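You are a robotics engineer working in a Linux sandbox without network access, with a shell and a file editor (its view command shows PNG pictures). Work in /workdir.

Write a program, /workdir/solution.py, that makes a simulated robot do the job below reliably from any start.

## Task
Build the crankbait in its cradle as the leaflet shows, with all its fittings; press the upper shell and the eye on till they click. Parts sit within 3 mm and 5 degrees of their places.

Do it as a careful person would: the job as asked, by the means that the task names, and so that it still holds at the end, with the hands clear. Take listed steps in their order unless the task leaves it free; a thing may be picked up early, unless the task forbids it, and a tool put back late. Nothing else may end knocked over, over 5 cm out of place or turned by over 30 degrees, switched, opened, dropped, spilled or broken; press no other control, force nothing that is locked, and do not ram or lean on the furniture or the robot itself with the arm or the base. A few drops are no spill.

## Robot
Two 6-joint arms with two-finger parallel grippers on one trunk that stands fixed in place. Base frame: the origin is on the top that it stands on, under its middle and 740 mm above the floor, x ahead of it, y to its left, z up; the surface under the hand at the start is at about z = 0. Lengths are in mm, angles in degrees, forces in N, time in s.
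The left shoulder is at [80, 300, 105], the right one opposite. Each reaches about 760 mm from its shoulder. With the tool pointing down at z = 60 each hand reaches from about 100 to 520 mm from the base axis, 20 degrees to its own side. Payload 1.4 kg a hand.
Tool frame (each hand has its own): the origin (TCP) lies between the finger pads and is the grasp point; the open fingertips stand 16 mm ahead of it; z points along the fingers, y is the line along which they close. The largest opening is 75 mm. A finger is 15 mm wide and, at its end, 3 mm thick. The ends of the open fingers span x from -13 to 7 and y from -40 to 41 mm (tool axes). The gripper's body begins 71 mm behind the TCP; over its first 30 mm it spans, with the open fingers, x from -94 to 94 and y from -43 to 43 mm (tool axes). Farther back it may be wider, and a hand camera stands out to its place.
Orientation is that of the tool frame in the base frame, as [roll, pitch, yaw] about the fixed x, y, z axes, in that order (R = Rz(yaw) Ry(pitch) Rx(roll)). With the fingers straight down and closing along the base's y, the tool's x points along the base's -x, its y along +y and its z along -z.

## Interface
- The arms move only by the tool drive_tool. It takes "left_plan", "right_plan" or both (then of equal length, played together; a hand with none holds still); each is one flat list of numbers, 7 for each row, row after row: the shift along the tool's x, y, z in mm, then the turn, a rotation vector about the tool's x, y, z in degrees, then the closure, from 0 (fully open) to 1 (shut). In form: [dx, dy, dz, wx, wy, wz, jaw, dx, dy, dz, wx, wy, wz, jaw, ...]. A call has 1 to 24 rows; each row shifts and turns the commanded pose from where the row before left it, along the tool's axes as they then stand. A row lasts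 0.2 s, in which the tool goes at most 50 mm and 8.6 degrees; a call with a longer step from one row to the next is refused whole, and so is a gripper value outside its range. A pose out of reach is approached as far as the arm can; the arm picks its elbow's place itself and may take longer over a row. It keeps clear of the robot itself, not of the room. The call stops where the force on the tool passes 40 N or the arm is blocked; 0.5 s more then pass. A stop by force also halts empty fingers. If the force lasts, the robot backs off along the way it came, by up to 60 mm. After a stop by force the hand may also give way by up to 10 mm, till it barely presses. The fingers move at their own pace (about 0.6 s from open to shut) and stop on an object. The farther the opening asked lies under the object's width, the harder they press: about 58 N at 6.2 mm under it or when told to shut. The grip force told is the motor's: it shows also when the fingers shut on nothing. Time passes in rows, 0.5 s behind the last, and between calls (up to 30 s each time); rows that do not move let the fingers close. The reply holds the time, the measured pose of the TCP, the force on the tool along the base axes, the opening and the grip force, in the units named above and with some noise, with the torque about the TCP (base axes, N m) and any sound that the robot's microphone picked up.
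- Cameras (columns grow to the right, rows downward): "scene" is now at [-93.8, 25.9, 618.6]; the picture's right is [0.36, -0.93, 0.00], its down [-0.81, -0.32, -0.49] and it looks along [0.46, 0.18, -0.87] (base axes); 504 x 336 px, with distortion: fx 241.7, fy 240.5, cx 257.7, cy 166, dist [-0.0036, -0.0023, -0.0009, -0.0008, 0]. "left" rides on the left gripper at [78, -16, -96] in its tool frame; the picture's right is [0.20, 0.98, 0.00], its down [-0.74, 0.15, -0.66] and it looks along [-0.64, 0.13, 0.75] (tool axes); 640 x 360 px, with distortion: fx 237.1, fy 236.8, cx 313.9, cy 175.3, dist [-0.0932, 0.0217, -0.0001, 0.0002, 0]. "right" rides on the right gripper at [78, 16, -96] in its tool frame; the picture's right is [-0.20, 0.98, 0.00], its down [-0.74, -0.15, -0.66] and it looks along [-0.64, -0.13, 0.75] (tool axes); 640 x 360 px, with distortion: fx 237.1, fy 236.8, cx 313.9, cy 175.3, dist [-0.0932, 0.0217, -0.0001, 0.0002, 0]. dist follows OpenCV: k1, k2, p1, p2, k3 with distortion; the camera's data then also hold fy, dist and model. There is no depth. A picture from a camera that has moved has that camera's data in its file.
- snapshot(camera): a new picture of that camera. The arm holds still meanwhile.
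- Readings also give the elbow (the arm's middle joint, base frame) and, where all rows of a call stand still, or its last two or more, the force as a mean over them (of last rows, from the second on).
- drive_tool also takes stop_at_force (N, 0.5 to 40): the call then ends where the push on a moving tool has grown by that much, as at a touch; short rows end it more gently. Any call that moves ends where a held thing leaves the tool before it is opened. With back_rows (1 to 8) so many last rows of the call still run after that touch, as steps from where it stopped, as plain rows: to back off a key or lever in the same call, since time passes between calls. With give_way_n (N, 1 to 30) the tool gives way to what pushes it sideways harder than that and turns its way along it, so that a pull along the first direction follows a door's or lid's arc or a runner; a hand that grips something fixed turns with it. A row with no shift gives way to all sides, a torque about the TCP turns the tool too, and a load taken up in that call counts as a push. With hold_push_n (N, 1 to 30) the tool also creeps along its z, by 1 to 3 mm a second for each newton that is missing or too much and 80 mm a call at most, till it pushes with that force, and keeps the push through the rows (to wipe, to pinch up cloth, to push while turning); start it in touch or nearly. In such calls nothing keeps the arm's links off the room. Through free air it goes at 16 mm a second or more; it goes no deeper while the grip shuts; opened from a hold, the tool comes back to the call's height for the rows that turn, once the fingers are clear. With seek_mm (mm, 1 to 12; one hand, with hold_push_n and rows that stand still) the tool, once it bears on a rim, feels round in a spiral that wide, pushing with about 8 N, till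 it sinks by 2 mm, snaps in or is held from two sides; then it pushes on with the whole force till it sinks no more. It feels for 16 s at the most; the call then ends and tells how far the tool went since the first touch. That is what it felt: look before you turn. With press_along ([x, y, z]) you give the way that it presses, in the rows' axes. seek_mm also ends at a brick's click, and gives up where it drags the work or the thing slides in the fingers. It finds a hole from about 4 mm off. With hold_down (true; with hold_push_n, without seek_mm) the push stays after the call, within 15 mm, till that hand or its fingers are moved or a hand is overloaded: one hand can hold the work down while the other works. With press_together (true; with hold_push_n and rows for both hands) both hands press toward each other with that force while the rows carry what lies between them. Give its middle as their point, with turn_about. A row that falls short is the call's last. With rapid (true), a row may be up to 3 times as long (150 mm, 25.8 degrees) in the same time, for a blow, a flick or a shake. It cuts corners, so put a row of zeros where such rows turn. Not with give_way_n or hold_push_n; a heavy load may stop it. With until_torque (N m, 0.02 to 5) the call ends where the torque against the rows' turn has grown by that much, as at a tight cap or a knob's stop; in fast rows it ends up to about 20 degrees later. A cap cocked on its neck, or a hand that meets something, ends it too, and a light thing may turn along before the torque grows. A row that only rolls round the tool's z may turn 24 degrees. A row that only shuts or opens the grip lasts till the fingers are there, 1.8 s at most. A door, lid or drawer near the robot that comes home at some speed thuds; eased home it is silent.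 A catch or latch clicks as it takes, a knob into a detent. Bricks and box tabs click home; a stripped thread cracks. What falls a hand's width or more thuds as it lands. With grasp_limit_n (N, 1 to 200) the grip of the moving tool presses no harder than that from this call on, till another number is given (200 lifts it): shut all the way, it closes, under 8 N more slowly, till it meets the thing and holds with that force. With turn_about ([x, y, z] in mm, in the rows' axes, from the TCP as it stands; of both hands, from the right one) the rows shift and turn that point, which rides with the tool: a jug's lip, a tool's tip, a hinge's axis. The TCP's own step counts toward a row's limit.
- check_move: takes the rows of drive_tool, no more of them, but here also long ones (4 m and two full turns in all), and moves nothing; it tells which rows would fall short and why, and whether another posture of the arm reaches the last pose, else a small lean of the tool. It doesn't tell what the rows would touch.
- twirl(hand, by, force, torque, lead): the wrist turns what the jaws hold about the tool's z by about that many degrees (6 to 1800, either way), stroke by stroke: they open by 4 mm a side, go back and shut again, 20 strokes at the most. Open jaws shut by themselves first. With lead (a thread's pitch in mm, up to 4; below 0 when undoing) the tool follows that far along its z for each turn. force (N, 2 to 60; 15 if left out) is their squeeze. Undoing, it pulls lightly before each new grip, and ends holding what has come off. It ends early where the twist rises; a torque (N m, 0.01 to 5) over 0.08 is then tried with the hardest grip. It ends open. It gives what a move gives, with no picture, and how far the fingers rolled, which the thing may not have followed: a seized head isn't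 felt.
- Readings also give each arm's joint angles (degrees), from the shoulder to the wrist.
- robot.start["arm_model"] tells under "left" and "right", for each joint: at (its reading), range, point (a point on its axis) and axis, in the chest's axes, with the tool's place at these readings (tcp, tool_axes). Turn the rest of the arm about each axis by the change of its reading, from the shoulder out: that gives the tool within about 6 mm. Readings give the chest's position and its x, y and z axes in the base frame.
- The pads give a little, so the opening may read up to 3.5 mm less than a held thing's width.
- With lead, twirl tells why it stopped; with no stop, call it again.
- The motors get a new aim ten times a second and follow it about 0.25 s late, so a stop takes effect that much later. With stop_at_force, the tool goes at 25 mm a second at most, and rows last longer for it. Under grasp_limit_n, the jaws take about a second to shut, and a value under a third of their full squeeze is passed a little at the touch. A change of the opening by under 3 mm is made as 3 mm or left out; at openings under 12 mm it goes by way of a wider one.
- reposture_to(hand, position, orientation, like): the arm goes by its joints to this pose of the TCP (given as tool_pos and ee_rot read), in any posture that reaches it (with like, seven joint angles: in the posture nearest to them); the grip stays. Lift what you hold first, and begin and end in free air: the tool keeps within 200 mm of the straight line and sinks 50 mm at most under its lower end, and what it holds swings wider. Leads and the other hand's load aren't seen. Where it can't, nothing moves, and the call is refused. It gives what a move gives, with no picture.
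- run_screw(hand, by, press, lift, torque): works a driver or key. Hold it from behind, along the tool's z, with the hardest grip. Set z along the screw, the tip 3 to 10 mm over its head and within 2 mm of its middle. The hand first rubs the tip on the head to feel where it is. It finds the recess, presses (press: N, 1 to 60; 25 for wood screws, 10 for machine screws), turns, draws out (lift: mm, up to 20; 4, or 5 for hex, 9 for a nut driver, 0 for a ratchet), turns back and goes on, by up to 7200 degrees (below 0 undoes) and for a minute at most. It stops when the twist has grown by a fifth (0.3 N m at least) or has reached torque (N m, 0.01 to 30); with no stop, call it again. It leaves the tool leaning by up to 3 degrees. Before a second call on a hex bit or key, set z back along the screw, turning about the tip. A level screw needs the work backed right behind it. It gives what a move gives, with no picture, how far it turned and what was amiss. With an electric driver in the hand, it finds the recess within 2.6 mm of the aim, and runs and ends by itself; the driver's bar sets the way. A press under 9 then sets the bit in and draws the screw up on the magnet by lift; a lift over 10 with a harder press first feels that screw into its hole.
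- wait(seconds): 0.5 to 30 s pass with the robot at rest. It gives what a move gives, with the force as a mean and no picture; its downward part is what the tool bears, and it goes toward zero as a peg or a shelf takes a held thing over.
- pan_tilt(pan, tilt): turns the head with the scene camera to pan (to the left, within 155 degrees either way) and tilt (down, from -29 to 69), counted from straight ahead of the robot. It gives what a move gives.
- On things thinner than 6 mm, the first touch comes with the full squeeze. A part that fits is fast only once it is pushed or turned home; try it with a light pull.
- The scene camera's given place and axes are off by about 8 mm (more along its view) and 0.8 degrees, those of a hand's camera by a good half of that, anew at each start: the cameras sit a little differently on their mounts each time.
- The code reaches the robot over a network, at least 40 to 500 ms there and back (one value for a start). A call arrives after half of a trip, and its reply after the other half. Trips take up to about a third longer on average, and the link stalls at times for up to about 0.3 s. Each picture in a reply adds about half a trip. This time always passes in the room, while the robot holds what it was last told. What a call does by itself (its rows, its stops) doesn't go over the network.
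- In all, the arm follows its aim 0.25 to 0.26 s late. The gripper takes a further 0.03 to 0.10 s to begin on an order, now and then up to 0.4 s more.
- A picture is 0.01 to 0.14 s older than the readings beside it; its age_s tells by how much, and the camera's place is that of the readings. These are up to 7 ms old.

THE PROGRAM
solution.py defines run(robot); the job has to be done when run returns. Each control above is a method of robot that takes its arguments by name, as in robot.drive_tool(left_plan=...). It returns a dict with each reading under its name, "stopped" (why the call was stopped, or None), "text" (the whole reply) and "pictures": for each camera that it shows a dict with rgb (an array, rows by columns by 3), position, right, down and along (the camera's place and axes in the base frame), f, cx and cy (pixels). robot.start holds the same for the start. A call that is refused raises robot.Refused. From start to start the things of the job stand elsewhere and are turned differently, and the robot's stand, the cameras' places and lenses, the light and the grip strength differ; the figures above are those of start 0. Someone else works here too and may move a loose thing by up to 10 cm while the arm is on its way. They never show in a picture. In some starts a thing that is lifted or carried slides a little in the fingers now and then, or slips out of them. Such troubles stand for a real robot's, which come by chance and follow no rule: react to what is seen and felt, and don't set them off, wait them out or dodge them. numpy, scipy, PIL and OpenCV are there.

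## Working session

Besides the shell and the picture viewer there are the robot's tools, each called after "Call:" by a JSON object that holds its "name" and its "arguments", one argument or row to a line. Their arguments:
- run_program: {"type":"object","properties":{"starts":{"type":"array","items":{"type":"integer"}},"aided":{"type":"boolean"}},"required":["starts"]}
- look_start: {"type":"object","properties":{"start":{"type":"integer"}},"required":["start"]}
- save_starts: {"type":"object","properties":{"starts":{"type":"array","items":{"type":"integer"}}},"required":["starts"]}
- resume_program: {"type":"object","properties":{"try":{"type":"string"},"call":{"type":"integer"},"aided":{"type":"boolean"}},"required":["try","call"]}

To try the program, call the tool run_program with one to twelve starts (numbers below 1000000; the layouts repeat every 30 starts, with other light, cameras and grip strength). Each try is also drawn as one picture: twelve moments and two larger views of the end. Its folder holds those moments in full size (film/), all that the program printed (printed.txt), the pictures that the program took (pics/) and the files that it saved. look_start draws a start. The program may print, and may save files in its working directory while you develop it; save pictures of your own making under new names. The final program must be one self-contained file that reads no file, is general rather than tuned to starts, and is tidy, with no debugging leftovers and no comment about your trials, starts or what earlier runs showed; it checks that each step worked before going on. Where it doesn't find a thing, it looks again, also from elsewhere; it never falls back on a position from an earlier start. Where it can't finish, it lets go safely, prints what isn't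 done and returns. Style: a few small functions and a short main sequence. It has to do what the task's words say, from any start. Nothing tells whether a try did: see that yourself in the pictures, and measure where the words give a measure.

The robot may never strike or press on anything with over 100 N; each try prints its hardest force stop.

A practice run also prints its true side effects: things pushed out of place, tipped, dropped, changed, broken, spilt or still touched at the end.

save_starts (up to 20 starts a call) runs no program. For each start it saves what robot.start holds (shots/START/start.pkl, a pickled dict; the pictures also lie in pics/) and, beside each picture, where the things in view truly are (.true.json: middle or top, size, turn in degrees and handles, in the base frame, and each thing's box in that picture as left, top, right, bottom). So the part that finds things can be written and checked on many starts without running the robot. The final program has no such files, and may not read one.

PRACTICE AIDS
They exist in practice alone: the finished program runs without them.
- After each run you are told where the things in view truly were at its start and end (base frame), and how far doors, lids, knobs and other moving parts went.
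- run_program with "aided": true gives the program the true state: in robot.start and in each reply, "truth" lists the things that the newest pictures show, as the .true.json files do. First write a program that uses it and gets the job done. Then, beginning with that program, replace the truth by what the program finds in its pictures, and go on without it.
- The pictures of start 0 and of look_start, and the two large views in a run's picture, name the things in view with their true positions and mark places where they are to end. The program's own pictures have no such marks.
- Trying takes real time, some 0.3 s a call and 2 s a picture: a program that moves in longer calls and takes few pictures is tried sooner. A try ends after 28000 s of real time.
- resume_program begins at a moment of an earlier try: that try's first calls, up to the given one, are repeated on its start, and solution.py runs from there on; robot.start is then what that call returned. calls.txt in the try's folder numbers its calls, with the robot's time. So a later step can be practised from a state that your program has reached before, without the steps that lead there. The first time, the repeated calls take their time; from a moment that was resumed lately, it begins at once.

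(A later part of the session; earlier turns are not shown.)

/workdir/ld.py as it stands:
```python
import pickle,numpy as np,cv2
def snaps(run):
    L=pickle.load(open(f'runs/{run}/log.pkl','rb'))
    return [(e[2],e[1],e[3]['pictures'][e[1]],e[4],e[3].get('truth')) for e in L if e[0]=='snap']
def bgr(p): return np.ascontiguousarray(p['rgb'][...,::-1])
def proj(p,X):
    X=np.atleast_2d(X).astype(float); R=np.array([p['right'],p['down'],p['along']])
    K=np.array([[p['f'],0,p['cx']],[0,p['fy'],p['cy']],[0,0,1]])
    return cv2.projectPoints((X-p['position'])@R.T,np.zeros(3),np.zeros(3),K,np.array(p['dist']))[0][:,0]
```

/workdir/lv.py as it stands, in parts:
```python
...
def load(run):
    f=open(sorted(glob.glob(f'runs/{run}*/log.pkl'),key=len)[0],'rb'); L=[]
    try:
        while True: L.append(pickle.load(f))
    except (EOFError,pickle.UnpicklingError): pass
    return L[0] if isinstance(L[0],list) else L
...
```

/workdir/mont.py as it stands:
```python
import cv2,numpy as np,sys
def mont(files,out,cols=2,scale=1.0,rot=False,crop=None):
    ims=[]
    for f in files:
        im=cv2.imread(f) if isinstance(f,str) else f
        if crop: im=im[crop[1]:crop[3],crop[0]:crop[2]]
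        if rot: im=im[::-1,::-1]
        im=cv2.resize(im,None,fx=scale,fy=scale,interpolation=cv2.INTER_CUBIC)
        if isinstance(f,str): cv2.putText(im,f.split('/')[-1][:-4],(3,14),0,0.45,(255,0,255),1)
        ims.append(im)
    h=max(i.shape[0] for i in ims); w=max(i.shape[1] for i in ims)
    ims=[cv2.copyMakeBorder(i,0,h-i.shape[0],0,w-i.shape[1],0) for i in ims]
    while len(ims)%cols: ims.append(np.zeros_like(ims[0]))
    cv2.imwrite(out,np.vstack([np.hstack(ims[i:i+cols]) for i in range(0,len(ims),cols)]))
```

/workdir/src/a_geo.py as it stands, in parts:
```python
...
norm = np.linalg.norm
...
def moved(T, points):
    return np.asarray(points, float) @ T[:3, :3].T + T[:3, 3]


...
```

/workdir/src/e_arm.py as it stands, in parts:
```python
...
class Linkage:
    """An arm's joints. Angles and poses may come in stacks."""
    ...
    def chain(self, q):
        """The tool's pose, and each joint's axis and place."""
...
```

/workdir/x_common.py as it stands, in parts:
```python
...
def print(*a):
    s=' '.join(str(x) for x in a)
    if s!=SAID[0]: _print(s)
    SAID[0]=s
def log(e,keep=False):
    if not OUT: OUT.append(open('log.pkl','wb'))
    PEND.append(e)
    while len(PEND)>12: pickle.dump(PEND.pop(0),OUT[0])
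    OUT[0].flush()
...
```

Call:
{"name": "run_program", "arguments": {
  "starts": [0,1,2,3,5,6,8,9],
  "aided": true
}}

```text
start 0: the program ran to its end; ended at 80 s after 312 calls; force stops 0; side effects: none; picture: runs/023_start0/film.png
truly, at the start (base frame, mm): lure cradle middle [301.0, 139.0, 11.0], turned -46.0 degrees; lower lure shell middle [231.0, 495.0, 19.0], turned 2.0 degrees; ballast weight middle [384.0, -183.0, 22.0], turned 37.0 degrees; rattle capsule middle [368.0, -96.0, 22.0], turned -30.0 degrees; hook hanger middle [303.0, -32.0, 23.0], turned -91.0 degrees; ballast weight middle [474.0, 10.0, 7.0], turned 156.0 degrees; rattle capsule middle [345.0, -185.0, 22.0], turned -15.0 degrees; hook hanger middle [302.0, -81.0, 23.0], turned -91.0 degrees; diving lip middle [371.0, -48.0, 26.0], turned -91.0 degrees; tail fin middle [303.0, -148.0, 23.0], turned -91.0 degrees; upper lure shell middle [409.0, 503.0, 23.0], turned 58.0 degrees; lure eye middle [373.0, -144.0, 22.0], turned -91.0 degrees; lure shell board middle [348.0, 464.0, 9.0], turned -98.0 degrees; lure fittings board middle [364.0, -99.0, 11.0], turned -91.0 degrees; leaflet middle [595.0, 114.0, 133.0], turned -88.0 degrees; blue t-shirt middle [354.0, 687.0, 30.0], its own corners (two of the hem, then the upper outer ends) [[388.0, 800.0, 3.0], [296.0, 692.0, 2.0], [311.0, 678.0, 14.0], [429.0, 726.0, 1.0]], the middle of its top edge [325.0, 624.0, 5.0], 19% lying open
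truly, at the end (base frame, mm): lure cradle middle [301.0, 139.0, 11.0], turned -46.0 degrees; lower lure shell middle [231.0, 495.0, 19.0], turned 2.0 degrees; ballast weight middle [384.0, -183.0, 22.0], turned 37.0 degrees; rattle capsule middle [368.0, -96.0, 22.0], turned -30.0 degrees; hook hanger middle [303.0, -32.0, 23.0], turned -91.0 degrees; ballast weight middle [474.0, 10.0, 7.0], turned 156.0 degrees; rattle capsule middle [345.0, -185.0, 22.0], turned -15.0 degrees; hook hanger middle [302.0, -81.0, 23.0], turned -91.0 degrees; diving lip middle [371.0, -48.0, 26.0], turned -91.0 degrees; tail fin middle [303.0, -148.0, 23.0], turned -91.0 degrees; upper lure shell middle [409.0, 503.0, 23.0], turned 58.0 degrees; lure eye middle [373.0, -144.0, 22.0], turned -91.0 degrees; lure fittings board middle [364.0, -99.0, 11.0], turned -91.0 degrees; leaflet middle [595.0, 114.0, 133.0], turned -88.0 degrees
left [-20.4 -19.5  54.9  55.3  89.9  -0.2] [307.9 392.1 541.5]
right [-20.  -19.6  54.4  56.   90.1   0.1] [ 305.7 -389.7  541.8]
300 31
right hand would fall short: row 19, 20 (row 19: the arm would meet the other arm; short by 7.0 mm and 1.0 degrees; no clear posture reaches the last pose from here; it does with the tool turned by [1.0, 23.0, 19.0] degrees about the base axes)

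start 1: the program ran to its end; ended at 64 s after 312 calls; force stops 0; side effects: none; picture: runs/023_start1/film.png
truly, at the start (base frame, mm): lure cradle middle [360.0, -94.0, 11.0], turned -21.0 degrees; lower lure shell middle [162.0, 161.0, 19.0], turned -152.0 degrees; ballast weight middle [360.0, -420.0, 10.0], turned 92.0 degrees; rattle capsule middle [455.0, -332.0, 22.0], turned -152.0 degrees; hook hanger middle [294.0, -224.0, 23.0], turned -90.0 degrees; ballast weight middle [404.0, -393.0, 10.0], turned -161.0 degrees; rattle capsule middle [387.0, -288.0, 22.0], turned -112.0 degrees; hook hanger middle [294.0, -274.0, 23.0], turned -90.0 degrees; diving lip middle [362.0, -239.0, 26.0], turned -90.0 degrees; tail fin middle [296.0, -341.0, 23.0], turned -90.0 degrees; upper lure shell middle [368.0, 320.0, 19.0], turned 146.0 degrees; lure eye middle [366.0, -335.0, 22.0], turned -90.0 degrees; lure fittings board middle [356.0, -290.0, 11.0], turned -90.0 degrees; lure shell board middle [278.0, 243.0, 9.0], turned -78.0 degrees; blue t-shirt middle [354.0, 487.0, 30.0], its own corners (two of the hem, then the upper outer ends) [[388.0, 600.0, 3.0], [296.0, 492.0, 2.0], [311.0, 478.0, 14.0], [429.0, 526.0, 1.0]], the middle of its top edge [325.0, 424.0, 5.0], 19% lying open; leaflet middle [619.0, -95.0, 133.0], turned -87.0 degrees
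truly, at the end (base frame, mm): lure cradle middle [360.0, -94.0, 11.0], turned -21.0 degrees; lower lure shell middle [162.0, 161.0, 19.0], turned -152.0 degrees; rattle capsule middle [455.0, -332.0, 22.0], turned -152.0 degrees; hook hanger middle [294.0, -224.0, 23.0], turned -90.0 degrees; rattle capsule middle [387.0, -288.0, 22.0], turned -112.0 degrees; diving lip middle [362.0, -239.0, 26.0], turned -90.0 degrees; upper lure shell middle [368.0, 320.0, 19.0], turned 146.0 degrees; lure fittings board middle [356.0, -290.0, 11.0], turned -90.0 degrees; lure shell board middle [278.0, 243.0, 9.0], turned -78.0 degrees; leaflet middle [619.0, -95.0, 133.0], turned -87.0 degrees
left [-19.7 -19.9  55.1  55.6  90.5   0. ] [305.9 389.6 540.8]
right [-20.4 -19.6  55.3  55.5  90.   -0.3] [ 308.  -392.6  538.9]
300 25
right hand would fall short: row 19, 20 (row 19: the arm would meet the other arm; short by 7.0 mm and 1.0 degrees; no clear posture reaches the last pose from here)

start 2: the program ran to its end; ended at 60 s after 312 calls; force stops 0; side effects: none; picture: runs/023_start2/film.png
truly, at the start (base frame, mm): lure cradle middle [316.0, 188.0, 11.0], turned -117.0 degrees; lower lure shell middle [424.0, 496.0, 24.0], turned 75.0 degrees; ballast weight middle [376.0, -116.0, 22.0], turned -157.0 degrees; rattle capsule middle [417.0, 14.0, 10.0], turned 39.0 degrees; hook hanger middle [259.0, -65.0, 23.0], turned -89.0 degrees; ballast weight middle [349.0, -130.0, 22.0], turned -98.0 degrees; rattle capsule middle [468.0, -188.0, 10.0], turned 28.0 degrees; hook hanger middle [260.0, -115.0, 23.0], turned -89.0 degrees; diving lip middle [328.0, -79.0, 26.0], turned -89.0 degrees; tail fin middle [264.0, -182.0, 23.0], turned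 -89.0 degrees; upper lure shell middle [520.0, 481.0, 15.0], turned 69.0 degrees; lure eye middle [334.0, -175.0, 22.0], turned -89.0 degrees; lure shell board middle [394.0, 448.0, 9.0], turned -103.0 degrees; lure fittings board middle [323.0, -130.0, 11.0], turned -89.0 degrees; leaflet middle [605.0, 64.0, 133.0], turned -87.0 degrees; blue t-shirt middle [354.0, 687.0, 30.0], its own corners (two of the hem, then the upper outer ends) [[388.0, 800.0, 3.0], [296.0, 692.0, 2.0], [311.0, 678.0, 14.0], [429.0, 726.0, 1.0]], the middle of its top edge [325.0, 624.0, 5.0], 19% lying open
truly, at the end (base frame, mm): lure cradle middle [316.0, 188.0, 11.0], turned -117.0 degrees; lower lure shell middle [424.0, 496.0, 24.0], turned 75.0 degrees; rattle capsule middle [417.0, 14.0, 10.0], turned 39.0 degrees; upper lure shell middle [520.0, 481.0, 15.0], turned 69.0 degrees; leaflet middle [605.0, 64.0, 133.0], turned -87.0 degrees; lure shell board middle [394.0, 448.0, 9.0], turned -103.0 degrees
left [-19.9 -19.9  55.1  55.7  90.8  -0.4] [305.4 391.  540.1]
right [-20.3 -19.7  55.1  55.7  90.3  -0.3] [ 306.1 -392.5  539.7]
300 24

start 3: the program ran to its end; ended at 107 s after 312 calls; force stops 0; side effects: none; picture: runs/023_start3/film.png
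truly, at the start (base frame, mm): lure cradle middle [354.0, -40.0, 11.0], turned -4.0 degrees; lower lure shell middle [149.0, 185.0, 22.0], turned -86.0 degrees; ballast weight middle [231.0, -311.0, 10.0], turned -148.0 degrees; rattle capsule middle [450.0, -390.0, 10.0], turned 90.0 degrees; hook hanger middle [319.0, -178.0, 23.0], turned -96.0 degrees; ballast weight middle [354.0, -202.0, 22.0], turned 48.0 degrees; rattle capsule middle [441.0, -253.0, 22.0], turned -84.0 degrees; hook hanger middle [314.0, -228.0, 23.0], turned -96.0 degrees; diving lip middle [385.0, -200.0, 26.0], turned -96.0 degrees; tail fin middle [309.0, -294.0, 23.0], turned -96.0 degrees; upper lure shell middle [345.0, 208.0, 23.0], turned 109.0 degrees; lure eye middle [379.0, -296.0, 22.0], turned -96.0 degrees; lure fittings board middle [374.0, -250.0, 11.0], turned -96.0 degrees; lure shell board middle [264.0, 216.0, 9.0], turned -113.0 degrees; blue t-shirt middle [354.0, 487.0, 30.0], its own corners (two of the hem, then the upper outer ends) [[388.0, 600.0, 3.0], [296.0, 492.0, 2.0], [311.0, 478.0, 14.0], [429.0, 526.0, 1.0]], the middle of its top edge [325.0, 424.0, 5.0], 19% lying open; leaflet middle [614.0, -121.0, 133.0], turned -91.0 degrees
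truly, at the end (base frame, mm): lure cradle middle [354.0, -40.0, 11.0], turned -4.0 degrees; lower lure shell middle [149.0, 185.0, 22.0], turned -86.0 degrees; hook hanger middle [319.0, -178.0, 23.0], turned -96.0 degrees; ballast weight middle [354.0, -202.0, 22.0], turned 48.0 degrees; rattle capsule middle [441.0, -253.0, 22.0], turned -84.0 degrees; hook hanger middle [314.0, -228.0, 23.0], turned -96.0 degrees; diving lip middle [385.0, -200.0, 26.0], turned -96.0 degrees; tail fin middle [309.0, -294.0, 23.0], turned -96.0 degrees; upper lure shell middle [345.0, 208.0, 23.0], turned 109.0 degrees; lure eye middle [379.0, -296.0, 22.0], turned -96.0 degrees; lure fittings board middle [374.0, -250.0, 11.0], turned -96.0 degrees; lure shell board middle [264.0, 216.0, 9.0], turned -113.0 degrees; leaflet middle [614.0, -121.0, 133.0], turned -91.0 degrees
left [-20.  -19.7  55.1  55.4  90.4  -0.2] [307.1 391.3 540.9]
right [-19.1 -20.   55.7  55.5  91.8  -0.6] [ 306.6 -391.4  538. ]
300 32
right hand would fall short: row 16, 17, 18, 19, 20 (row 16: the arm would meet the robot's body; short by 3.0 mm and 4.0 degrees; another posture of the arm reaches the last pose)

start 5: the program ran to its end; ended at 52 s after 312 calls; force stops 0; side effects: none; picture: runs/023_start5/film.png
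truly, at the start (base frame, mm): lure cradle middle [313.0, 184.0, 11.0], turned 87.0 degrees; lower lure shell middle [185.0, 517.0, 16.0], turned -107.0 degrees; ballast weight middle [310.0, 13.0, 10.0], turned -63.0 degrees; rattle capsule middle [356.0, -92.0, 22.0], turned 167.0 degrees; hook hanger middle [313.0, -44.0, 23.0], turned -93.0 degrees; ballast weight middle [471.0, 8.0, 10.0], turned -45.0 degrees; rattle capsule middle [470.0, -127.0, 22.0], turned -46.0 degrees; hook hanger middle [311.0, -94.0, 23.0], turned -93.0 degrees; diving lip middle [381.0, -63.0, 26.0], turned -93.0 degrees; tail fin middle [310.0, -161.0, 23.0], turned -93.0 degrees; upper lure shell middle [377.0, 463.0, 22.0], turned 76.0 degrees; lure eye middle [380.0, -159.0, 22.0], turned -93.0 degrees; lure fittings board middle [372.0, -114.0, 11.0], turned -93.0 degrees; lure shell board middle [288.0, 451.0, 9.0], turned -106.0 degrees; leaflet middle [606.0, 213.0, 133.0], turned -89.0 degrees; blue t-shirt middle [354.0, 687.0, 30.0], its own corners (two of the hem, then the upper outer ends) [[388.0, 800.0, 3.0], [296.0, 692.0, 2.0], [311.0, 678.0, 14.0], [429.0, 726.0, 1.0]], the middle of its top edge [325.0, 624.0, 5.0], 19% lying open
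truly, at the end (base frame, mm): lure cradle middle [313.0, 184.0, 11.0], turned 87.0 degrees; lower lure shell middle [185.0, 517.0, 16.0], turned -107.0 degrees; ballast weight middle [310.0, 13.0, 10.0], turned -63.0 degrees; rattle capsule middle [356.0, -92.0, 22.0], turned 167.0 degrees; hook hanger middle [313.0, -44.0, 23.0], turned -93.0 degrees; ballast weight middle [471.0, 8.0, 10.0], turned -45.0 degrees; rattle capsule middle [470.0, -127.0, 22.0], turned -46.0 degrees; hook hanger middle [311.0, -94.0, 23.0], turned -93.0 degrees; diving lip middle [381.0, -63.0, 26.0], turned -93.0 degrees; tail fin middle [310.0, -161.0, 23.0], turned -93.0 degrees; upper lure shell middle [377.0, 463.0, 22.0], turned 76.0 degrees; lure eye middle [380.0, -159.0, 22.0], turned -93.0 degrees; lure fittings board middle [372.0, -114.0, 11.0], turned -93.0 degrees
left [-20.  -19.6  54.4  56.   90.6  -0.5] [305.1 391.6 541.9]
right [-20.  -19.5  54.8  55.8  90.2  -0.3] [ 307.5 -391.   540.2]
300 26
right hand would fall short: row 20 (row 20: the arm would meet the robot's body; short by 8.0 mm and 6.0 degrees; no clear posture reaches the last pose from here; it does with the tool turned by [-6.0, 13.0, -5.0] degrees about the base axes)

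start 6: the program ran to its end; ended at 109 s after 312 calls; force stops 0; side effects: none; picture: runs/023_start6/film.png
truly, at the start (base frame, mm): lure cradle middle [317.0, -150.0, 11.0], turned 40.0 degrees; lower lure shell middle [138.0, 102.0, 10.0], turned 85.0 degrees; ballast weight middle [386.0, -399.0, 22.0], turned -68.0 degrees; rattle capsule middle [351.0, -392.0, 22.0], turned 168.0 degrees; hook hanger middle [307.0, -338.0, 23.0], turned -88.0 degrees; ballast weight middle [484.0, -468.0, 10.0], turned -74.0 degrees; hook hanger middle [309.0, -388.0, 23.0], turned -88.0 degrees; diving lip middle [376.0, -350.0, 26.0], turned -88.0 degrees; tail fin middle [314.0, -454.0, 23.0], turned -88.0 degrees; upper lure shell middle [367.0, 210.0, 19.0], turned -37.0 degrees; lure eye middle [384.0, -446.0, 22.0], turned -88.0 degrees; blue t-shirt middle [354.0, 387.0, 30.0], its own corners (two of the hem, then the upper outer ends) [[388.0, 500.0, 3.0], [296.0, 392.0, 2.0], [311.0, 378.0, 14.0], [429.0, 426.0, 1.0]], the middle of its top edge [325.0, 324.0, 5.0], 19% lying open; lure fittings board middle [372.0, -401.0, 11.0], turned -88.0 degrees; leaflet middle [598.0, -223.0, 133.0], turned -90.0 degrees; lure shell board middle [267.0, 154.0, 9.0], turned -89.0 degrees; striped lure body middle [443.0, 640.0, 36.0], turned -90.0 degrees
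truly, at the end (base frame, mm): lure cradle middle [317.0, -150.0, 11.0], turned 40.0 degrees; lower lure shell middle [138.0, 102.0, 10.0], turned 85.0 degrees; upper lure shell middle [367.0, 210.0, 19.0], turned -37.0 degrees; lure shell board middle [267.0, 154.0, 9.0], turned -89.0 degrees; leaflet middle [598.0, -223.0, 133.0], turned -90.0 degrees; lure fittings board middle [372.0, -401.0, 11.0], turned -88.0 degrees
left [-20.8 -19.4  54.5  56.   88.9   0.4] [307.8 390.6 540.3]
right [-20.4 -19.7  54.8  55.6  90.   -0.3] [ 306.5 -391.7  541.3]
300 28
right hand would fall short: row 18, 19, 20 (row 18: the arm would meet the robot's body; short by 18.0 mm and 3.0 degrees; no clear posture reaches the last pose from here)

start 8: the program ran to its end; ended at 66 s after 312 calls; force stops 0; side effects: none; picture: runs/023_start8/film.png
truly, at the start (base frame, mm): lure cradle middle [325.0, 256.0, 11.0], turned -179.0 degrees; lower lure shell middle [163.0, 494.0, 16.0], turned -107.0 degrees; ballast weight middle [383.0, -67.0, 22.0], turned 169.0 degrees; rattle capsule middle [466.0, -41.0, 10.0], turned -180.0 degrees; hook hanger middle [286.0, -14.0, 23.0], turned -92.0 degrees; ballast weight middle [343.0, -182.0, 10.0], turned -170.0 degrees; rattle capsule middle [230.0, -77.0, 5.0], turned -132.0 degrees; hook hanger middle [284.0, -64.0, 23.0], turned -92.0 degrees; diving lip middle [354.0, -32.0, 26.0], turned -92.0 degrees; tail fin middle [284.0, -131.0, 23.0], turned -92.0 degrees; upper lure shell middle [360.0, 422.0, 21.0], turned -65.0 degrees; lure eye middle [354.0, -128.0, 22.0], turned -92.0 degrees; lure shell board middle [280.0, 463.0, 9.0], turned -109.0 degrees; lure fittings board middle [346.0,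 -83.0, 11.0], turned -92.0 degrees; leaflet middle [620.0, 106.0, 133.0], turned -89.0 degrees; blue t-shirt middle [354.0, 687.0, 30.0], its own corners (two of the hem, then the upper outer ends) [[388.0, 800.0, 3.0], [296.0, 692.0, 2.0], [311.0, 678.0, 14.0], [429.0, 726.0, 1.0]], the middle of its top edge [325.0, 624.0, 5.0], 19% lying open
truly, at the end (base frame, mm): lure cradle middle [325.0, 256.0, 11.0], turned -179.0 degrees; rattle capsule middle [466.0, -41.0, 10.0], turned -180.0 degrees; upper lure shell middle [360.0, 422.0, 21.0], turned -65.0 degrees; lure fittings board middle [346.0, -83.0, 11.0], turned -92.0 degrees; leaflet middle [620.0, 106.0, 133.0], turned -89.0 degrees; lure shell board middle [280.0, 463.0, 9.0], turned -109.0 degrees
left [-20.4 -19.2  54.2  56.3  89.8  -0.1] [307.1 391.2 540.2]
right [-19.8 -19.9  55.5  55.6  90.2  -0.1] [ 307.7 -389.9  538.6]
300 26

start 9: the program ran to its end; ended at 111 s after 312 calls; force stops 0; side effects: none; picture: runs/023_start9/film.png
truly, at the start (base frame, mm): lure cradle middle [290.0, 66.0, 11.0], turned -57.0 degrees; lower lure shell middle [236.0, 297.0, 10.0], turned 113.0 degrees; ballast weight middle [475.0, -212.0, 10.0], turned -122.0 degrees; rattle capsule middle [398.0, -287.0, 10.0], turned 119.0 degrees; hook hanger middle [228.0, -161.0, 23.0], turned -73.0 degrees; ballast weight middle [470.0, -274.0, 10.0], turned -154.0 degrees; rattle capsule middle [336.0, -194.0, 22.0], turned 28.0 degrees; hook hanger middle [243.0, -208.0, 23.0], turned -73.0 degrees; diving lip middle [298.0, -155.0, 26.0], turned -73.0 degrees; tail fin middle [264.0, -272.0, 23.0], turned -73.0 degrees; upper lure shell middle [427.0, 348.0, 25.0], turned -88.0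 degrees; lure eye middle [330.0, -246.0, 22.0], turned -73.0 degrees; lure shell board middle [377.0, 345.0, 9.0], turned -87.0 degrees; lure fittings board middle [307.0, -206.0, 11.0], turned -73.0 degrees; blue t-shirt middle [354.0, 587.0, 30.0], its own corners (two of the hem, then the upper outer ends) [[388.0, 700.0, 3.0], [296.0, 592.0, 2.0], [311.0, 578.0, 14.0], [429.0, 626.0, 1.0]], the middle of its top edge [325.0, 524.0, 5.0], 19% lying open; leaflet middle [606.0, 44.0, 133.0], turned -90.0 degrees
truly, at the end (base frame, mm): lure cradle middle [290.0, 66.0, 11.0], turned -57.0 degrees; lower lure shell middle [236.0, 297.0, 10.0], turned 113.0 degrees; ballast weight middle [475.0, -212.0, 10.0], turned -122.0 degrees; rattle capsule middle [398.0, -287.0, 10.0], turned 119.0 degrees; ballast weight middle [470.0, -274.0, 10.0], turned -154.0 degrees; rattle capsule middle [336.0, -194.0, 22.0], turned 28.0 degrees; diving lip middle [298.0, -155.0, 26.0], turned -73.0 degrees; upper lure shell middle [427.0, 348.0, 25.0], turned -88.0 degrees; lure eye middle [330.0, -246.0, 22.0], turned -73.0 degrees; lure fittings board middle [307.0, -206.0, 11.0], turned -73.0 degrees; leaflet middle [606.0, 44.0, 133.0], turned -90.0 degrees
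left [-19.2 -19.9  55.1  55.4  91.5  -0.3] [305.9 390.4 542. ]
right [-20.3 -20.4  56.1  55.1  90.6  -0.4] [ 305.  -392.8  539. ]
300 26
right hand would fall short: row 20 (row 20: the arm would meet the robot's body; short by 16.0 mm and 4.0 degrees; no clear posture reaches the last pose from here; it does with the tool turned by [23.0, 16.0, -11.0] degrees about the base axes)
```

```bash
cd /workdir && ls runs/023_start6/pics | head -20 && python3 - <<'EOF'
import cv2,glob,numpy as np
ims=[]
for s in (6,1,0):
    f=sorted(glob.glob(f'/workdir/runs/023_start{s}/pics/*scene.png'))[1:4]
    ims.append(np.hstack([cv2.imread(x) for x in f]))
cv2.imwrite('/workdir/v/a.png',np.vstack(ims))
EOF
cat > q15.py <<'EOF'
from dev import *
import re
D=[]
for f in glob.glob('runs/023_*/probe.pkl'):
    model,out=pickle.load(open(f,'rb'))
    for side,path,text in out:
        m=re.search(r'\(row (\d+): ([^;]*)',text)
        D.append((side,path,int(m[1]) if m else 99,m[2] if m else ''))
links={s:Linkage(model[s],[0,0,105]) for s in ('left','right')}
if __name__=='__main__':
    import collections; print(collections.Counter((d[0],d[3][:40]) for d in D)); print(links['left'].range,links['left'].points,links['left'].lengths)
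    for why in ('body','other'):
      for side,path,k,w in sorted([d for d in D if why in d[3]],key=lambda d:d[1][d[2]][0])[::4]:
        T,ax,P=links[side].chain(path[k]); s=np.array([1,1 if side=='right' else -1,1])
        print(why,side[0],path[k].round(),'tcp',(T[:3,3]*s).round(),'cam',(moved(T,[78,0,-96])*s).round(),'wrist',((T@links[side].wrist)[:3]*s).round(),'elbow',(P[2]*s).round())
EOF
python3 q15.py | head -80
```

```text
000_left.json
000_left.png
000_right.json
000_right.png
000_scene.json
000_scene.png
002_scene.json
002_scene.png
004_scene.json
004_scene.png
012_scene.json
012_scene.png
Counter({('right', ''): 1630, ('left', ''): 549, ('right', "the arm would meet the robot's body"): 110, ('right', 'the arm would meet the other arm'): 58, ('left', "the arm would meet the robot's body"): 29, ('left', 'the arm would meet the other arm'): 21, ('right', 'joint 4 at its end (1 is at the shoulder'): 2, ('left', 'joint 4 at its end (1 is at the shoulder'): 1})
[[-148.  173.]
 [ -88.  118.]
 [   2.  175.]
 [ -88.   88.]
 [   2.  178.]
 [-118.  118.]] [[ 60.  300.   64.1]
 [ 80.  299.8 105. ]
 [192.  298.7 344.1]
 [444.  296.3 355.3]
 [482.  295.9 280.5]
 [441.8 295.9 246. ]] (np.float64(264.0341265821523), np.float64(252.26018314430837), np.float64(74.03838901210817))
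body r [ 64. -33. 156.  22.  67. -27.] tcp [113. -84.  28.] cam [ 133. -204.   49.] wrist [ 128. -159.  182.] elbow [   6. -411.  327.]
body r [ 71.  54.  51.  63.  66. 103.] tcp [130. 242.  50.] cam [ 99. 246. 169.] wrist [220. 174. 180.] elbow [135. -79. 260.]
body r [ 73.  43.  69.  34.  45. -46.] tcp [129. 249.  69.] cam [214. 159.  63.] wrist [204. 170. 203.] elbow [ 118. -109.  299.]
body l [ 78.  33.  90.  14.  78. -10.] tcp [146. 229.  42.] cam [155. 106.  55.] wrist [156. 143. 191.] elbow [  95. -139.  326.]
body r [ 78. -46. 159.  18. 101.   7.] tcp [133. -79.  60.] cam [  81. -191.   61.] wrist [  88. -168.  200.] elbow [  25. -466.  288.]
body l [ 79.  39.  74.  29.  79. -11.] tcp [144. 244.  58.] cam [154. 123.  81.] wrist [153. 172. 213.] elbow [  96. -118.  311.]
body r [ 80.  53.  54.  86. 130. 104.] tcp [213. 124.  26.] cam [100. 169.  47.] wrist [145. 159. 180.] elbow [102. -73. 264.]
body r [ 80.  27. 104.   6.  72. -18.] tcp [107. 193.  23.] cam [139.  74.  34.] wrist [132. 108. 170.] elbow [  84. -162.  340.]
body l [ 81.  58.  42.  55. 133.  54.] tcp [235. 242.  49.] cam [116. 207.  55.] wrist [143. 220. 193.] elbow [ 98. -59. 245.]
body l [82. 53. 41. 68. 97. 21.] tcp [138. 206.  63.] cam [ 86. 115. 129.] wrist [132. 196. 235.] elbow [ 93. -72. 264.]
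body r [ 82.  40.  69.  47.  83. -16.] tcp [119. 196.  43.] cam [137.  87.  98.] wrist [123. 167. 213.] elbow [  86. -111.  306.]
body r [ 83.  49.  61.  30. 116.  26.] tcp [193. 277.  45.] cam [107. 189.  54.] wrist [128. 214. 191.] elbow [ 89. -81. 277.]
body r [ 83. -35. 158.  18. 111.  24.] tcp [129. -84.  28.] cam [  53. -180.   45.] wrist [  78. -148.  179.] elbow [  44. -429.  322.]
body r [84. 59. 34. 85. 90.  2.] tcp [109. 155.  44.] cam [ 97.  76. 138.] wrist [115. 194. 211.] elbow [ 87. -54. 240.]
body r [84. 31. 90. 35. 92.  5.] tcp [109. 151.  17.] cam [87. 43. 73.] wrist [104. 125. 187.] elbow [  76. -143.  330.]
body r [ 84.  37.  73.  50. 107.  37.] tcp [129. 176.  50.] cam [ 49.  97. 103.] wrist [104. 154. 219.] elbow [  77. -121.  316.]
body l [ 86.  17. 108.  58.  99. -61.] tcp [147. -11.  33.] cam [196. -45. 141.] wrist [ 85.  26. 189.] elbow [  67. -202.  357.]
body r [ 86.  45.  66.  55. 119.  63.] tcp [139. 192.  25.] cam [ 29. 152.  64.] wrist [ 91. 174. 189.] elbow [ 73. -93. 291.]
body l [ 87.  20. 113.  77. 103. -18.] tcp [ 120. -126.   49.] cam [ 121. -140.  172.] wrist [ 74.  -8. 165.] elbow [  65. -190.  353.]
body r [ 88.  46.  73.  60. 117. -92.] tcp [194. 152.  21.] cam [220. 152. 142.] wrist [ 79. 154. 149.] elbow [ 69. -90. 288.]
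body r [ 88.  27.  95.  11. 110.  18.] tcp [121. 220.  69.] cam [ 61. 112.  71.] wrist [ 73. 133. 209.] elbow [  64. -160.  340.]
body l [ 89.  46.  75.  56. 128. -89.] tcp [206. 157.  32.] cam [209. 149. 155.] wrist [ 70. 155. 137.] elbow [ 64. -89. 287.]
body r [ 91.  32.  95.  78. 115. -42.] tcp [154. -25.  52.] cam [161. -32. 175.] wrist [ 56.  61. 164.] elbow [  58. -140.  329.]
body r [ 92.  28. 101.  56. 125. -71.] tcp [179.  46.  43.] cam [185.  32. 165.] wrist [ 49.  66. 154.] elbow [  56. -154.  337.]
body r [ 92.  52.  65.  78. 124. -65.] tcp [171. 113.  33.] cam [176. 111. 156.] wrist [ 44. 155. 140.] elbow [ 52. -72. 268.]
body r [ 93.  10. 132.  32. 125. -94.] tcp [177.  -8.  24.] cam [186. -14. 148.] wrist [ 47. -28. 134.] elbow [  57. -232.  365.]
body l [ 94.  38.  89.  65. 123. -65.] tcp [159.  64.  33.] cam [167.  56. 156.] wrist [ 33.  98. 145.] elbow [  48. -120.  314.]
body r [ 95.  41.  78.  59. 126. -78.] tcp [154. 145.  56.] cam [161. 124. 178.] wrist [ 21. 138. 165.] elbow [  43. -107.  304.]
body r [ 96.  10. 136.  35. 130. -89.] tcp [174. -35.  22.] cam [172. -35. 145.] wrist [ 34. -48. 121.] elbow [  53. -233.  365.]
body r [ 98.   1. 137.  55. 118. -64.] tcp [ 149. -120.   34.] cam [ 167. -125.  157.] wrist [ 31. -87. 155.] elbow [  57. -278.  369.]
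body r [ 98.  -7. 130.  61. 107. -76.] tcp [119. -89.  65.] cam [165. -93. 180.] wrist [ 28. -82. 211.] elbow [  62. -313.  367.]
body r [ 99.  12. 120.  73. 108. -31.] tcp [ 105. -123.   55.] cam [ 116. -138.  177.] wrist [ 19. -36. 176.] elbow [  48. -225.  363.]
body l [100.  44.  72.  70. 121. -78.] tcp [110. 136.  48.] cam [126. 136. 171.] wrist [-15. 137. 167.] elbow [ 25. -99. 294.]
body r [101.  -7. 135.  52. 121. -59.] tcp [139. -88.  65.] cam [ 155. -126.  181.] wrist [ 19. -87. 189.] elbow [  62. -313.  367.]
body r [ 103.   37.   94.   42.  130. -101.] tcp [ 98. 153.  27.] cam [ 96. 152. 151.] wrist [-33. 101. 126.] elbow [  19. -126.  316.]
other r [ 74.  60.  39.  42.  58. -33.] tcp [161. 311.  58.] cam [221. 203.  62.] wrist [208. 227. 200.] elbow [127. -60. 236.]
other l [ 75.  56.  52.  24.  70. -16.] tcp [174. 328.  50.] cam [198. 206.  49.] wrist [197. 227. 188.] elbow [120. -70. 254.]
other l [ 77.  52.  55.  34.  69. -19.] tcp [152. 292.  48.] cam [185. 173.  63.] wrist [181. 213. 198.] elbow [112. -78. 268.]
other r [77. 58. 41. 35. 81. -7.] tcp [180. 325.  66.] cam [178. 201.  76.] wrist [182. 235. 212.] elbow [114. -62. 245.]
other r [79. 47. 62. 31. 90. -0.] tcp [172. 276.  56.] cam [150. 156.  78.] wrist [158. 202. 211.] elbow [101. -92. 286.]
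other r [80. 53. 32. 45. 77. -9.] tcp [143. 320. 155.] cam [154. 197. 155.] wrist [155. 219. 294.] elbow [102. -72. 262.]
other r [80. 41. 64. 44. 89. -1.] tcp [149. 224.  72.] cam [132. 109. 113.] wrist [142. 176. 236.] elbow [  93. -111.  305.]
other l [81. 45. 69. 21. 99.  9.] tcp [175. 283.  43.] cam [129. 168.  55.] wrist [142. 201. 191.] elbow [ 94. -95. 290.]
other r [82. 36. 65. 41. 87. -3.] tcp [129. 234. 116.] cam [121. 114. 144.] wrist [124. 167. 275.] elbow [  84. -128.  320.]
other r [  84.   56.   53.   64.  113. -110.] tcp [223. 219.  27.] cam [254. 225. 147.] wrist [116. 197. 160.] elbow [ 87. -63. 254.]
other r [ 84.  39.  76.  18. 111.  16.] tcp [165. 268.  71.] cam [100. 163.  71.] wrist [108. 185. 210.] elbow [  78. -115.  310.]
other r [ 85.  54.  55.  74. 124. -74.] tcp [228. 150.  48.] cam [236. 135. 171.] wrist [103. 180. 163.] elbow [ 81. -66. 259.]
other r [ 86.  58.  36.  84. 107. -78.] tcp [182. 183.  70.] cam [227. 160. 183.] wrist [ 94. 193. 217.] elbow [ 77. -57. 246.]
other l [ 86.  50.  55.  63. 138.  68.] tcp [187. 195.  54.] cam [ 66. 171.  59.] wrist [ 91. 188. 196.] elbow [ 74. -78. 275.]
other l [ 87.  50.  56.  61. 127.  65.] tcp [155. 205.  39.] cam [ 39. 171.  64.] wrist [ 86. 189. 196.] elbow [ 72. -79. 276.]
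other l [  87.   50.   60.   54.  127. -103.] tcp [217. 226.  75.] cam [220. 209. 197.] wrist [ 82. 193. 176.] elbow [ 70. -77. 274.]
other r [ 88.  33.  58.  40. 103.  11.] tcp [110. 258. 197.] cam [ 71. 141. 198.] wrist [ 78. 163. 337.] elbow [  66. -138.  328.]
other r [ 88.  53.  29.  85. 133.  70.] tcp [157. 199. 140.] cam [ 37. 172. 154.] wrist [ 74. 180. 290.] elbow [ 67. -70. 265.]
other r [ 89.  54.  38.  77. 130.  64.] tcp [147. 202.  86.] cam [ 31. 165. 108.] wrist [ 71. 194. 240.] elbow [ 65. -67. 261.]
other r [ 91.  50.  51.  86. 109. -54.] tcp [143. 120.  73.] cam [172.  90. 189.] wrist [ 54. 164. 213.] elbow [ 57. -78. 276.]
```

View /workdir/v/a.png

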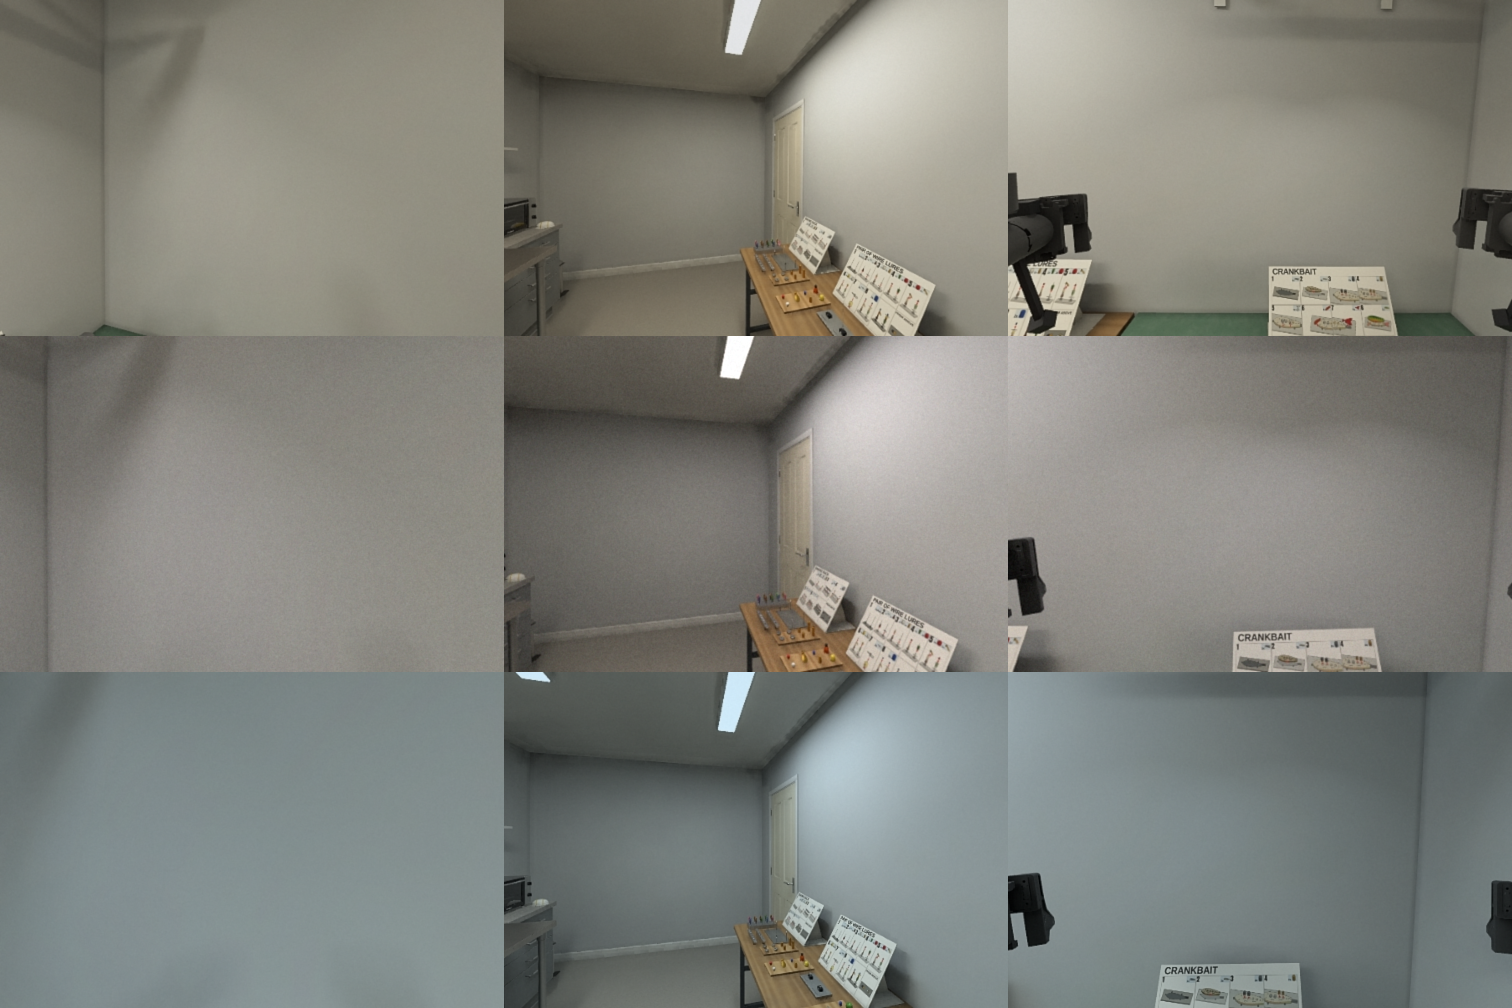

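```bash
cd /workdir && cat > q16.py <<'EOF'
from q15 import *
from scipy.optimize import minimize
free,hit,S=[],[],[]
for side,path,k,w in D:
    if 'joint' in w: continue
    for j in range(10,21):
        if j<k and (k<99 or j%2==0): free.append(path[j])
    if k<99: hit.append(path[k])
L=links['right']   # both arms are alike; the left one is mirrored by J1's sense and J5/J6 signs
def data():
    X=[];Y=[]
    for side,path,k,w in D:
        if 'joint' in w: continue
        js=[j for j in range(8,21) if j<k and (k<99 or j%3==2)]+([k] if k<99 else [])
        T,ax,P=links[side].chain(path[js]); M=np.diag([1,1 if side=='right' else -1,1,1])
        T=M@T@M
        for t,j in zip(T,js): X.append(t); Y.append((j==k,j==20,path[j][0]))
    return np.array(X),np.array(Y)
X,Y=data(); hit=Y[:,0]>0; end=Y[:,1]>0; J1=Y[:,2]
pts={'grip':[-28,0,-37,1],'camera':[64,0,-131,1],'wrist':L.wrist,'back':[-44,0,-110,1],'tip':[0,0,0,1],'rail+':[50,0,-85,1],'rail-':[-90,0,-85,1]}
P={k:(X@np.array(v))[:,:3] for k,v in pts.items()}
def seg(p,a,b):
    a,b=np.array(a,float),np.array(b,float); t=np.clip((p-a)@(b-a)/((b-a)@(b-a)),0,1); return norm(p-a-t[:,None]*(b-a),axis=1)
if __name__=='__main__':
  F={'J1':-J1*4}
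  for k,p in P.items():
    for x in (-30,0,30,60):
        F[k,'mast',x]=norm(p[:,:2]-(x,0),axis=1); F[k,'col',x]=norm(p[:,:2]-(x,300),axis=1)
        F[k,'wall',x]=seg(p*[1,1,0],(x,0,0),(x,300,0))
        for z in (0,60,120): F[k,'bar',x,z]=seg(p,(x,-100,z),(x,300,z)); F[k,'base',x,z]=norm(p-(x,300,z),axis=1)
  for lam in (.5,1.5):
    left=hit.copy(); lost=np.zeros(len(X),bool); print('lam',lam,hit.sum(),(~hit&end).sum())
    while left.any():
        bst=None
        for k,f in F.items():
            for th in np.sort(f[left])+.1:
                g=(f[left]<th).sum(); l=((f<th)&~hit&end&~lost).sum(); s=g/(l+20*lam)
                if bst is None or s>bst[0]: bst=(s,k,th,g,l)
        s,k,th,g,l=bst; left&=F[k]>=th; lost|=F[k]<th; print('  ',k,round(th),g,l,'left',left.sum())
EOF
python3 q16.py | head -60
```

```text
lam 0.5 218 2179
   ('grip', 'base', 60, 60) 126 58 2 left 160
   ('wrist', 'col', 30) 142 45 9 left 115
   ('rail-', 'bar', -30, 60) 75 26 8 left 89
   ('back', 'col', 60) 124 13 4 left 76
   ('grip', 'base', 0, 0) 198 16 13 left 60
   ('rail-', 'bar', 60, 60) 20 12 10 left 48
   ('back', 'mast', 0) 99 13 34 left 35
   ('back', 'base', -30, 60) 213 4 7 left 31
   ('back', 'bar', 30, 60) 93 5 23 left 26
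   ('camera', 'mast', 0) 55 2 4 left 24
   ('camera', 'base', 0, 60) 162 3 12 left 21
   J1 -396 3 14 left 18
   ('grip', 'base', 30, 0) 185 2 11 left 16
   ('camera', 'bar', 0, 120) 11 1 1 left 15
   ('rail-', 'bar', 60, 60) 28 1 2 left 14
   ('wrist', 'mast', 60) 39 2 15 left 12
   J1 -382 1 9 left 11
   ('rail+', 'bar', 30, 0) 119 8 163 left 3
   ('tip', 'bar', 60, 0) 60 1 50 left 2
   ('rail+', 'bar', -30, 0) 173 1 64 left 1
   ('rail+', 'bar', -30, 0) 184 1 79 left 0
lam 1.5 218 2179
   ('back', 'base', 60, 120) 144 90 17 left 128
   ('back', 'bar', -30, 60) 126 42 24 left 86
   ('grip', 'base', 0, 0) 198 23 9 left 63
   ('wrist', 'col', 30) 150 15 8 left 48
   ('back', 'bar', -30, 60) 145 17 56 left 31
   ('grip', 'base', 60, 120) 115 4 5 left 27
   ('rail+', 'bar', 60, 60) 17 4 5 left 23
   ('rail+', 'bar', 30, 0) 120 17 174 left 6
   ('camera', 'col', -30) 136 1 0 left 5
   ('rail-', 'bar', 60, 60) 28 1 2 left 4
   ('rail-', 'bar', -30, 120) 69 1 3 left 3
   ('rail+', 'bar', 0, 0) 162 3 179 left 0
```

```bash
cd /workdir && cat > q17.py <<'EOF'
from q16 import *
from scipy.optimize import minimize
use=hit|end|(np.arange(len(X))%3==0); X,hit,end=X[use],hit[use],end[use]
def terms(v):
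    out=[]
    for kind,p in zip(KINDS,v.reshape(-1,5)):
        h=(X@np.array([p[0],0,p[1],1]))[:,:3]
        d={'ball':lambda:norm(h-(p[2],300,p[3]),axis=1),'bar':lambda:norm(h[:,[0,2]]-p[2:4],axis=1),'mast':lambda:norm(h[:,:2]-(p[2],0),axis=1),'col':lambda:norm(h[:,:2]-(p[2],300),axis=1),'mid':lambda:norm(h-(p[2],0,p[3]),axis=1)}[kind]()
        out.append(d-p[4])
    return np.array(out)
def loss(v,s):
    c=-s*np.log(np.exp(-np.clip(terms(v),-200,200)/s).sum(0)); return (np.logaddexp(0,np.where(hit,c,-c)/s)*np.where(hit,6,1)).sum()+((v-v0)**2).sum()/100**2
for KINDS,v0 in [(['ball','bar','mast','col'],[[-28,-37,60,60,126],[-44,-110,-30,60,126],[-44,-110,0,0,99],[-44,-170,30,0,142]]),
                 (['ball','bar','mast','col','bar'],[[-28,-37,60,60,126],[-44,-110,-30,60,126],[-44,-110,0,0,99],[-44,-170,30,0,142],[64,-131,0,30,90]]),
                 (['ball','mid','mast','col','bar','bar'],[[-28,-37,60,60,126],[-44,-110,0,60,126],[-44,-170,0,0,80],[-44,-170,30,0,142],[64,-131,0,30,90],[-44,-110,-30,60,120]])]:
    v=v0=np.array(v0,float).ravel()
    for s in (8,4): v=minimize(loss,v,args=(s,),method='BFGS',options=dict(maxiter=300)).x
    c=terms(v).min(0); print(KINDS,'\n',v.reshape(-1,5).round())
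    print([(m,int((c[hit]>m).sum()),int((c[~hit&end]<m).sum())) for m in (-5,0,5,10,20,30)],np.bincount(terms(v).argmin(0)[hit]))
    for T in X[hit&(c>12)][:8]: print('   ',T[:3,3].round(),(T@L.wrist)[:3].round(),moved(T,[64,0,-131]).round())
EOF
python3 q17.py | head -70
```

```text
['ball', 'bar', 'mast', 'col'] 
 [[ -15.  -57.   18.   78.  176.]
 [ -16. -117.   86.  129.   27.]
 [-104. -120. -134.    0.  147.]
 [ -32. -176.   18.    0.  159.]]
[(-5, 44, 95), (0, 29, 146), (5, 16, 219), (10, 9, 281), (20, 3, 408), (30, 1, 573)] [92 65 14 47]
    [147. 177.  50.] [166. 165. 221.] [ 82. 224. 172.]
    [113. -84.  28.] [ 128. -159.  182.] [ 136. -216.   84.]
    [ 102. -139.   32.] [   9. -192.  167.] [ -22. -210.   60.]
    [213. 124.  26.] [145. 159. 180.] [ 89. 175.  83.]
    [202. 145.  45.] [ 84. 126. 168.] [196. 129. 190.]
    [162.  37.  77.] [ 85.  53. 231.] [ 32.  12. 139.]
['ball', 'bar', 'mast', 'col', 'bar'] 
 [[ -15.  -56.   17.   77.  176.]
 [ -43.  -84.   76.   84.   33.]
 [-113. -122. -142.    0.  146.]
 [ -33. -176.   18.    0.  159.]
 [  65.  -37.   94.   22.   22.]]
[(-5, 43, 84), (0, 27, 129), (5, 13, 196), (10, 7, 262), (20, 1, 417), (30, 0, 598)] [93 42 13 47 23]
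    [147. 177.  50.] [166. 165. 221.] [ 82. 224. 172.]
    [144. -89.  66.] [ 68. -66. 219.] [ 11. -60. 120.]
    [ 172. -115.   54.] [ 110. -191.  195.] [  85. -226.   91.]
    [213. 124.  26.] [145. 159. 180.] [ 89. 175.  83.]
    [202. 145.  45.] [ 84. 126. 168.] [196. 129. 190.]
    [162.  37.  77.] [ 85.  53. 231.] [ 32.  12. 139.]
['ball', 'mid', 'mast', 'col', 'bar', 'bar'] 
 [[ -18.  -57.   13.   69.  181.]
 [ -39.  -69.  -22.   31.  147.]
 [  27. -160.    2.    0.   62.]
 [ -44. -159.   15.    0.  158.]
 [ 184.   43.   95. -124.   22.]
 [ -61. -155. -204.   92.  248.]]
[(-5, 43, 70), (0, 23, 108), (5, 6, 173), (10, 4, 246), (20, 1, 412), (30, 1, 611)] [92 23  6 47 19 31]
    [147. 177.  50.] [166. 165. 221.] [ 82. 224. 172.]
    [202. 145.  45.] [ 84. 126. 168.] [196. 129. 190.]
```

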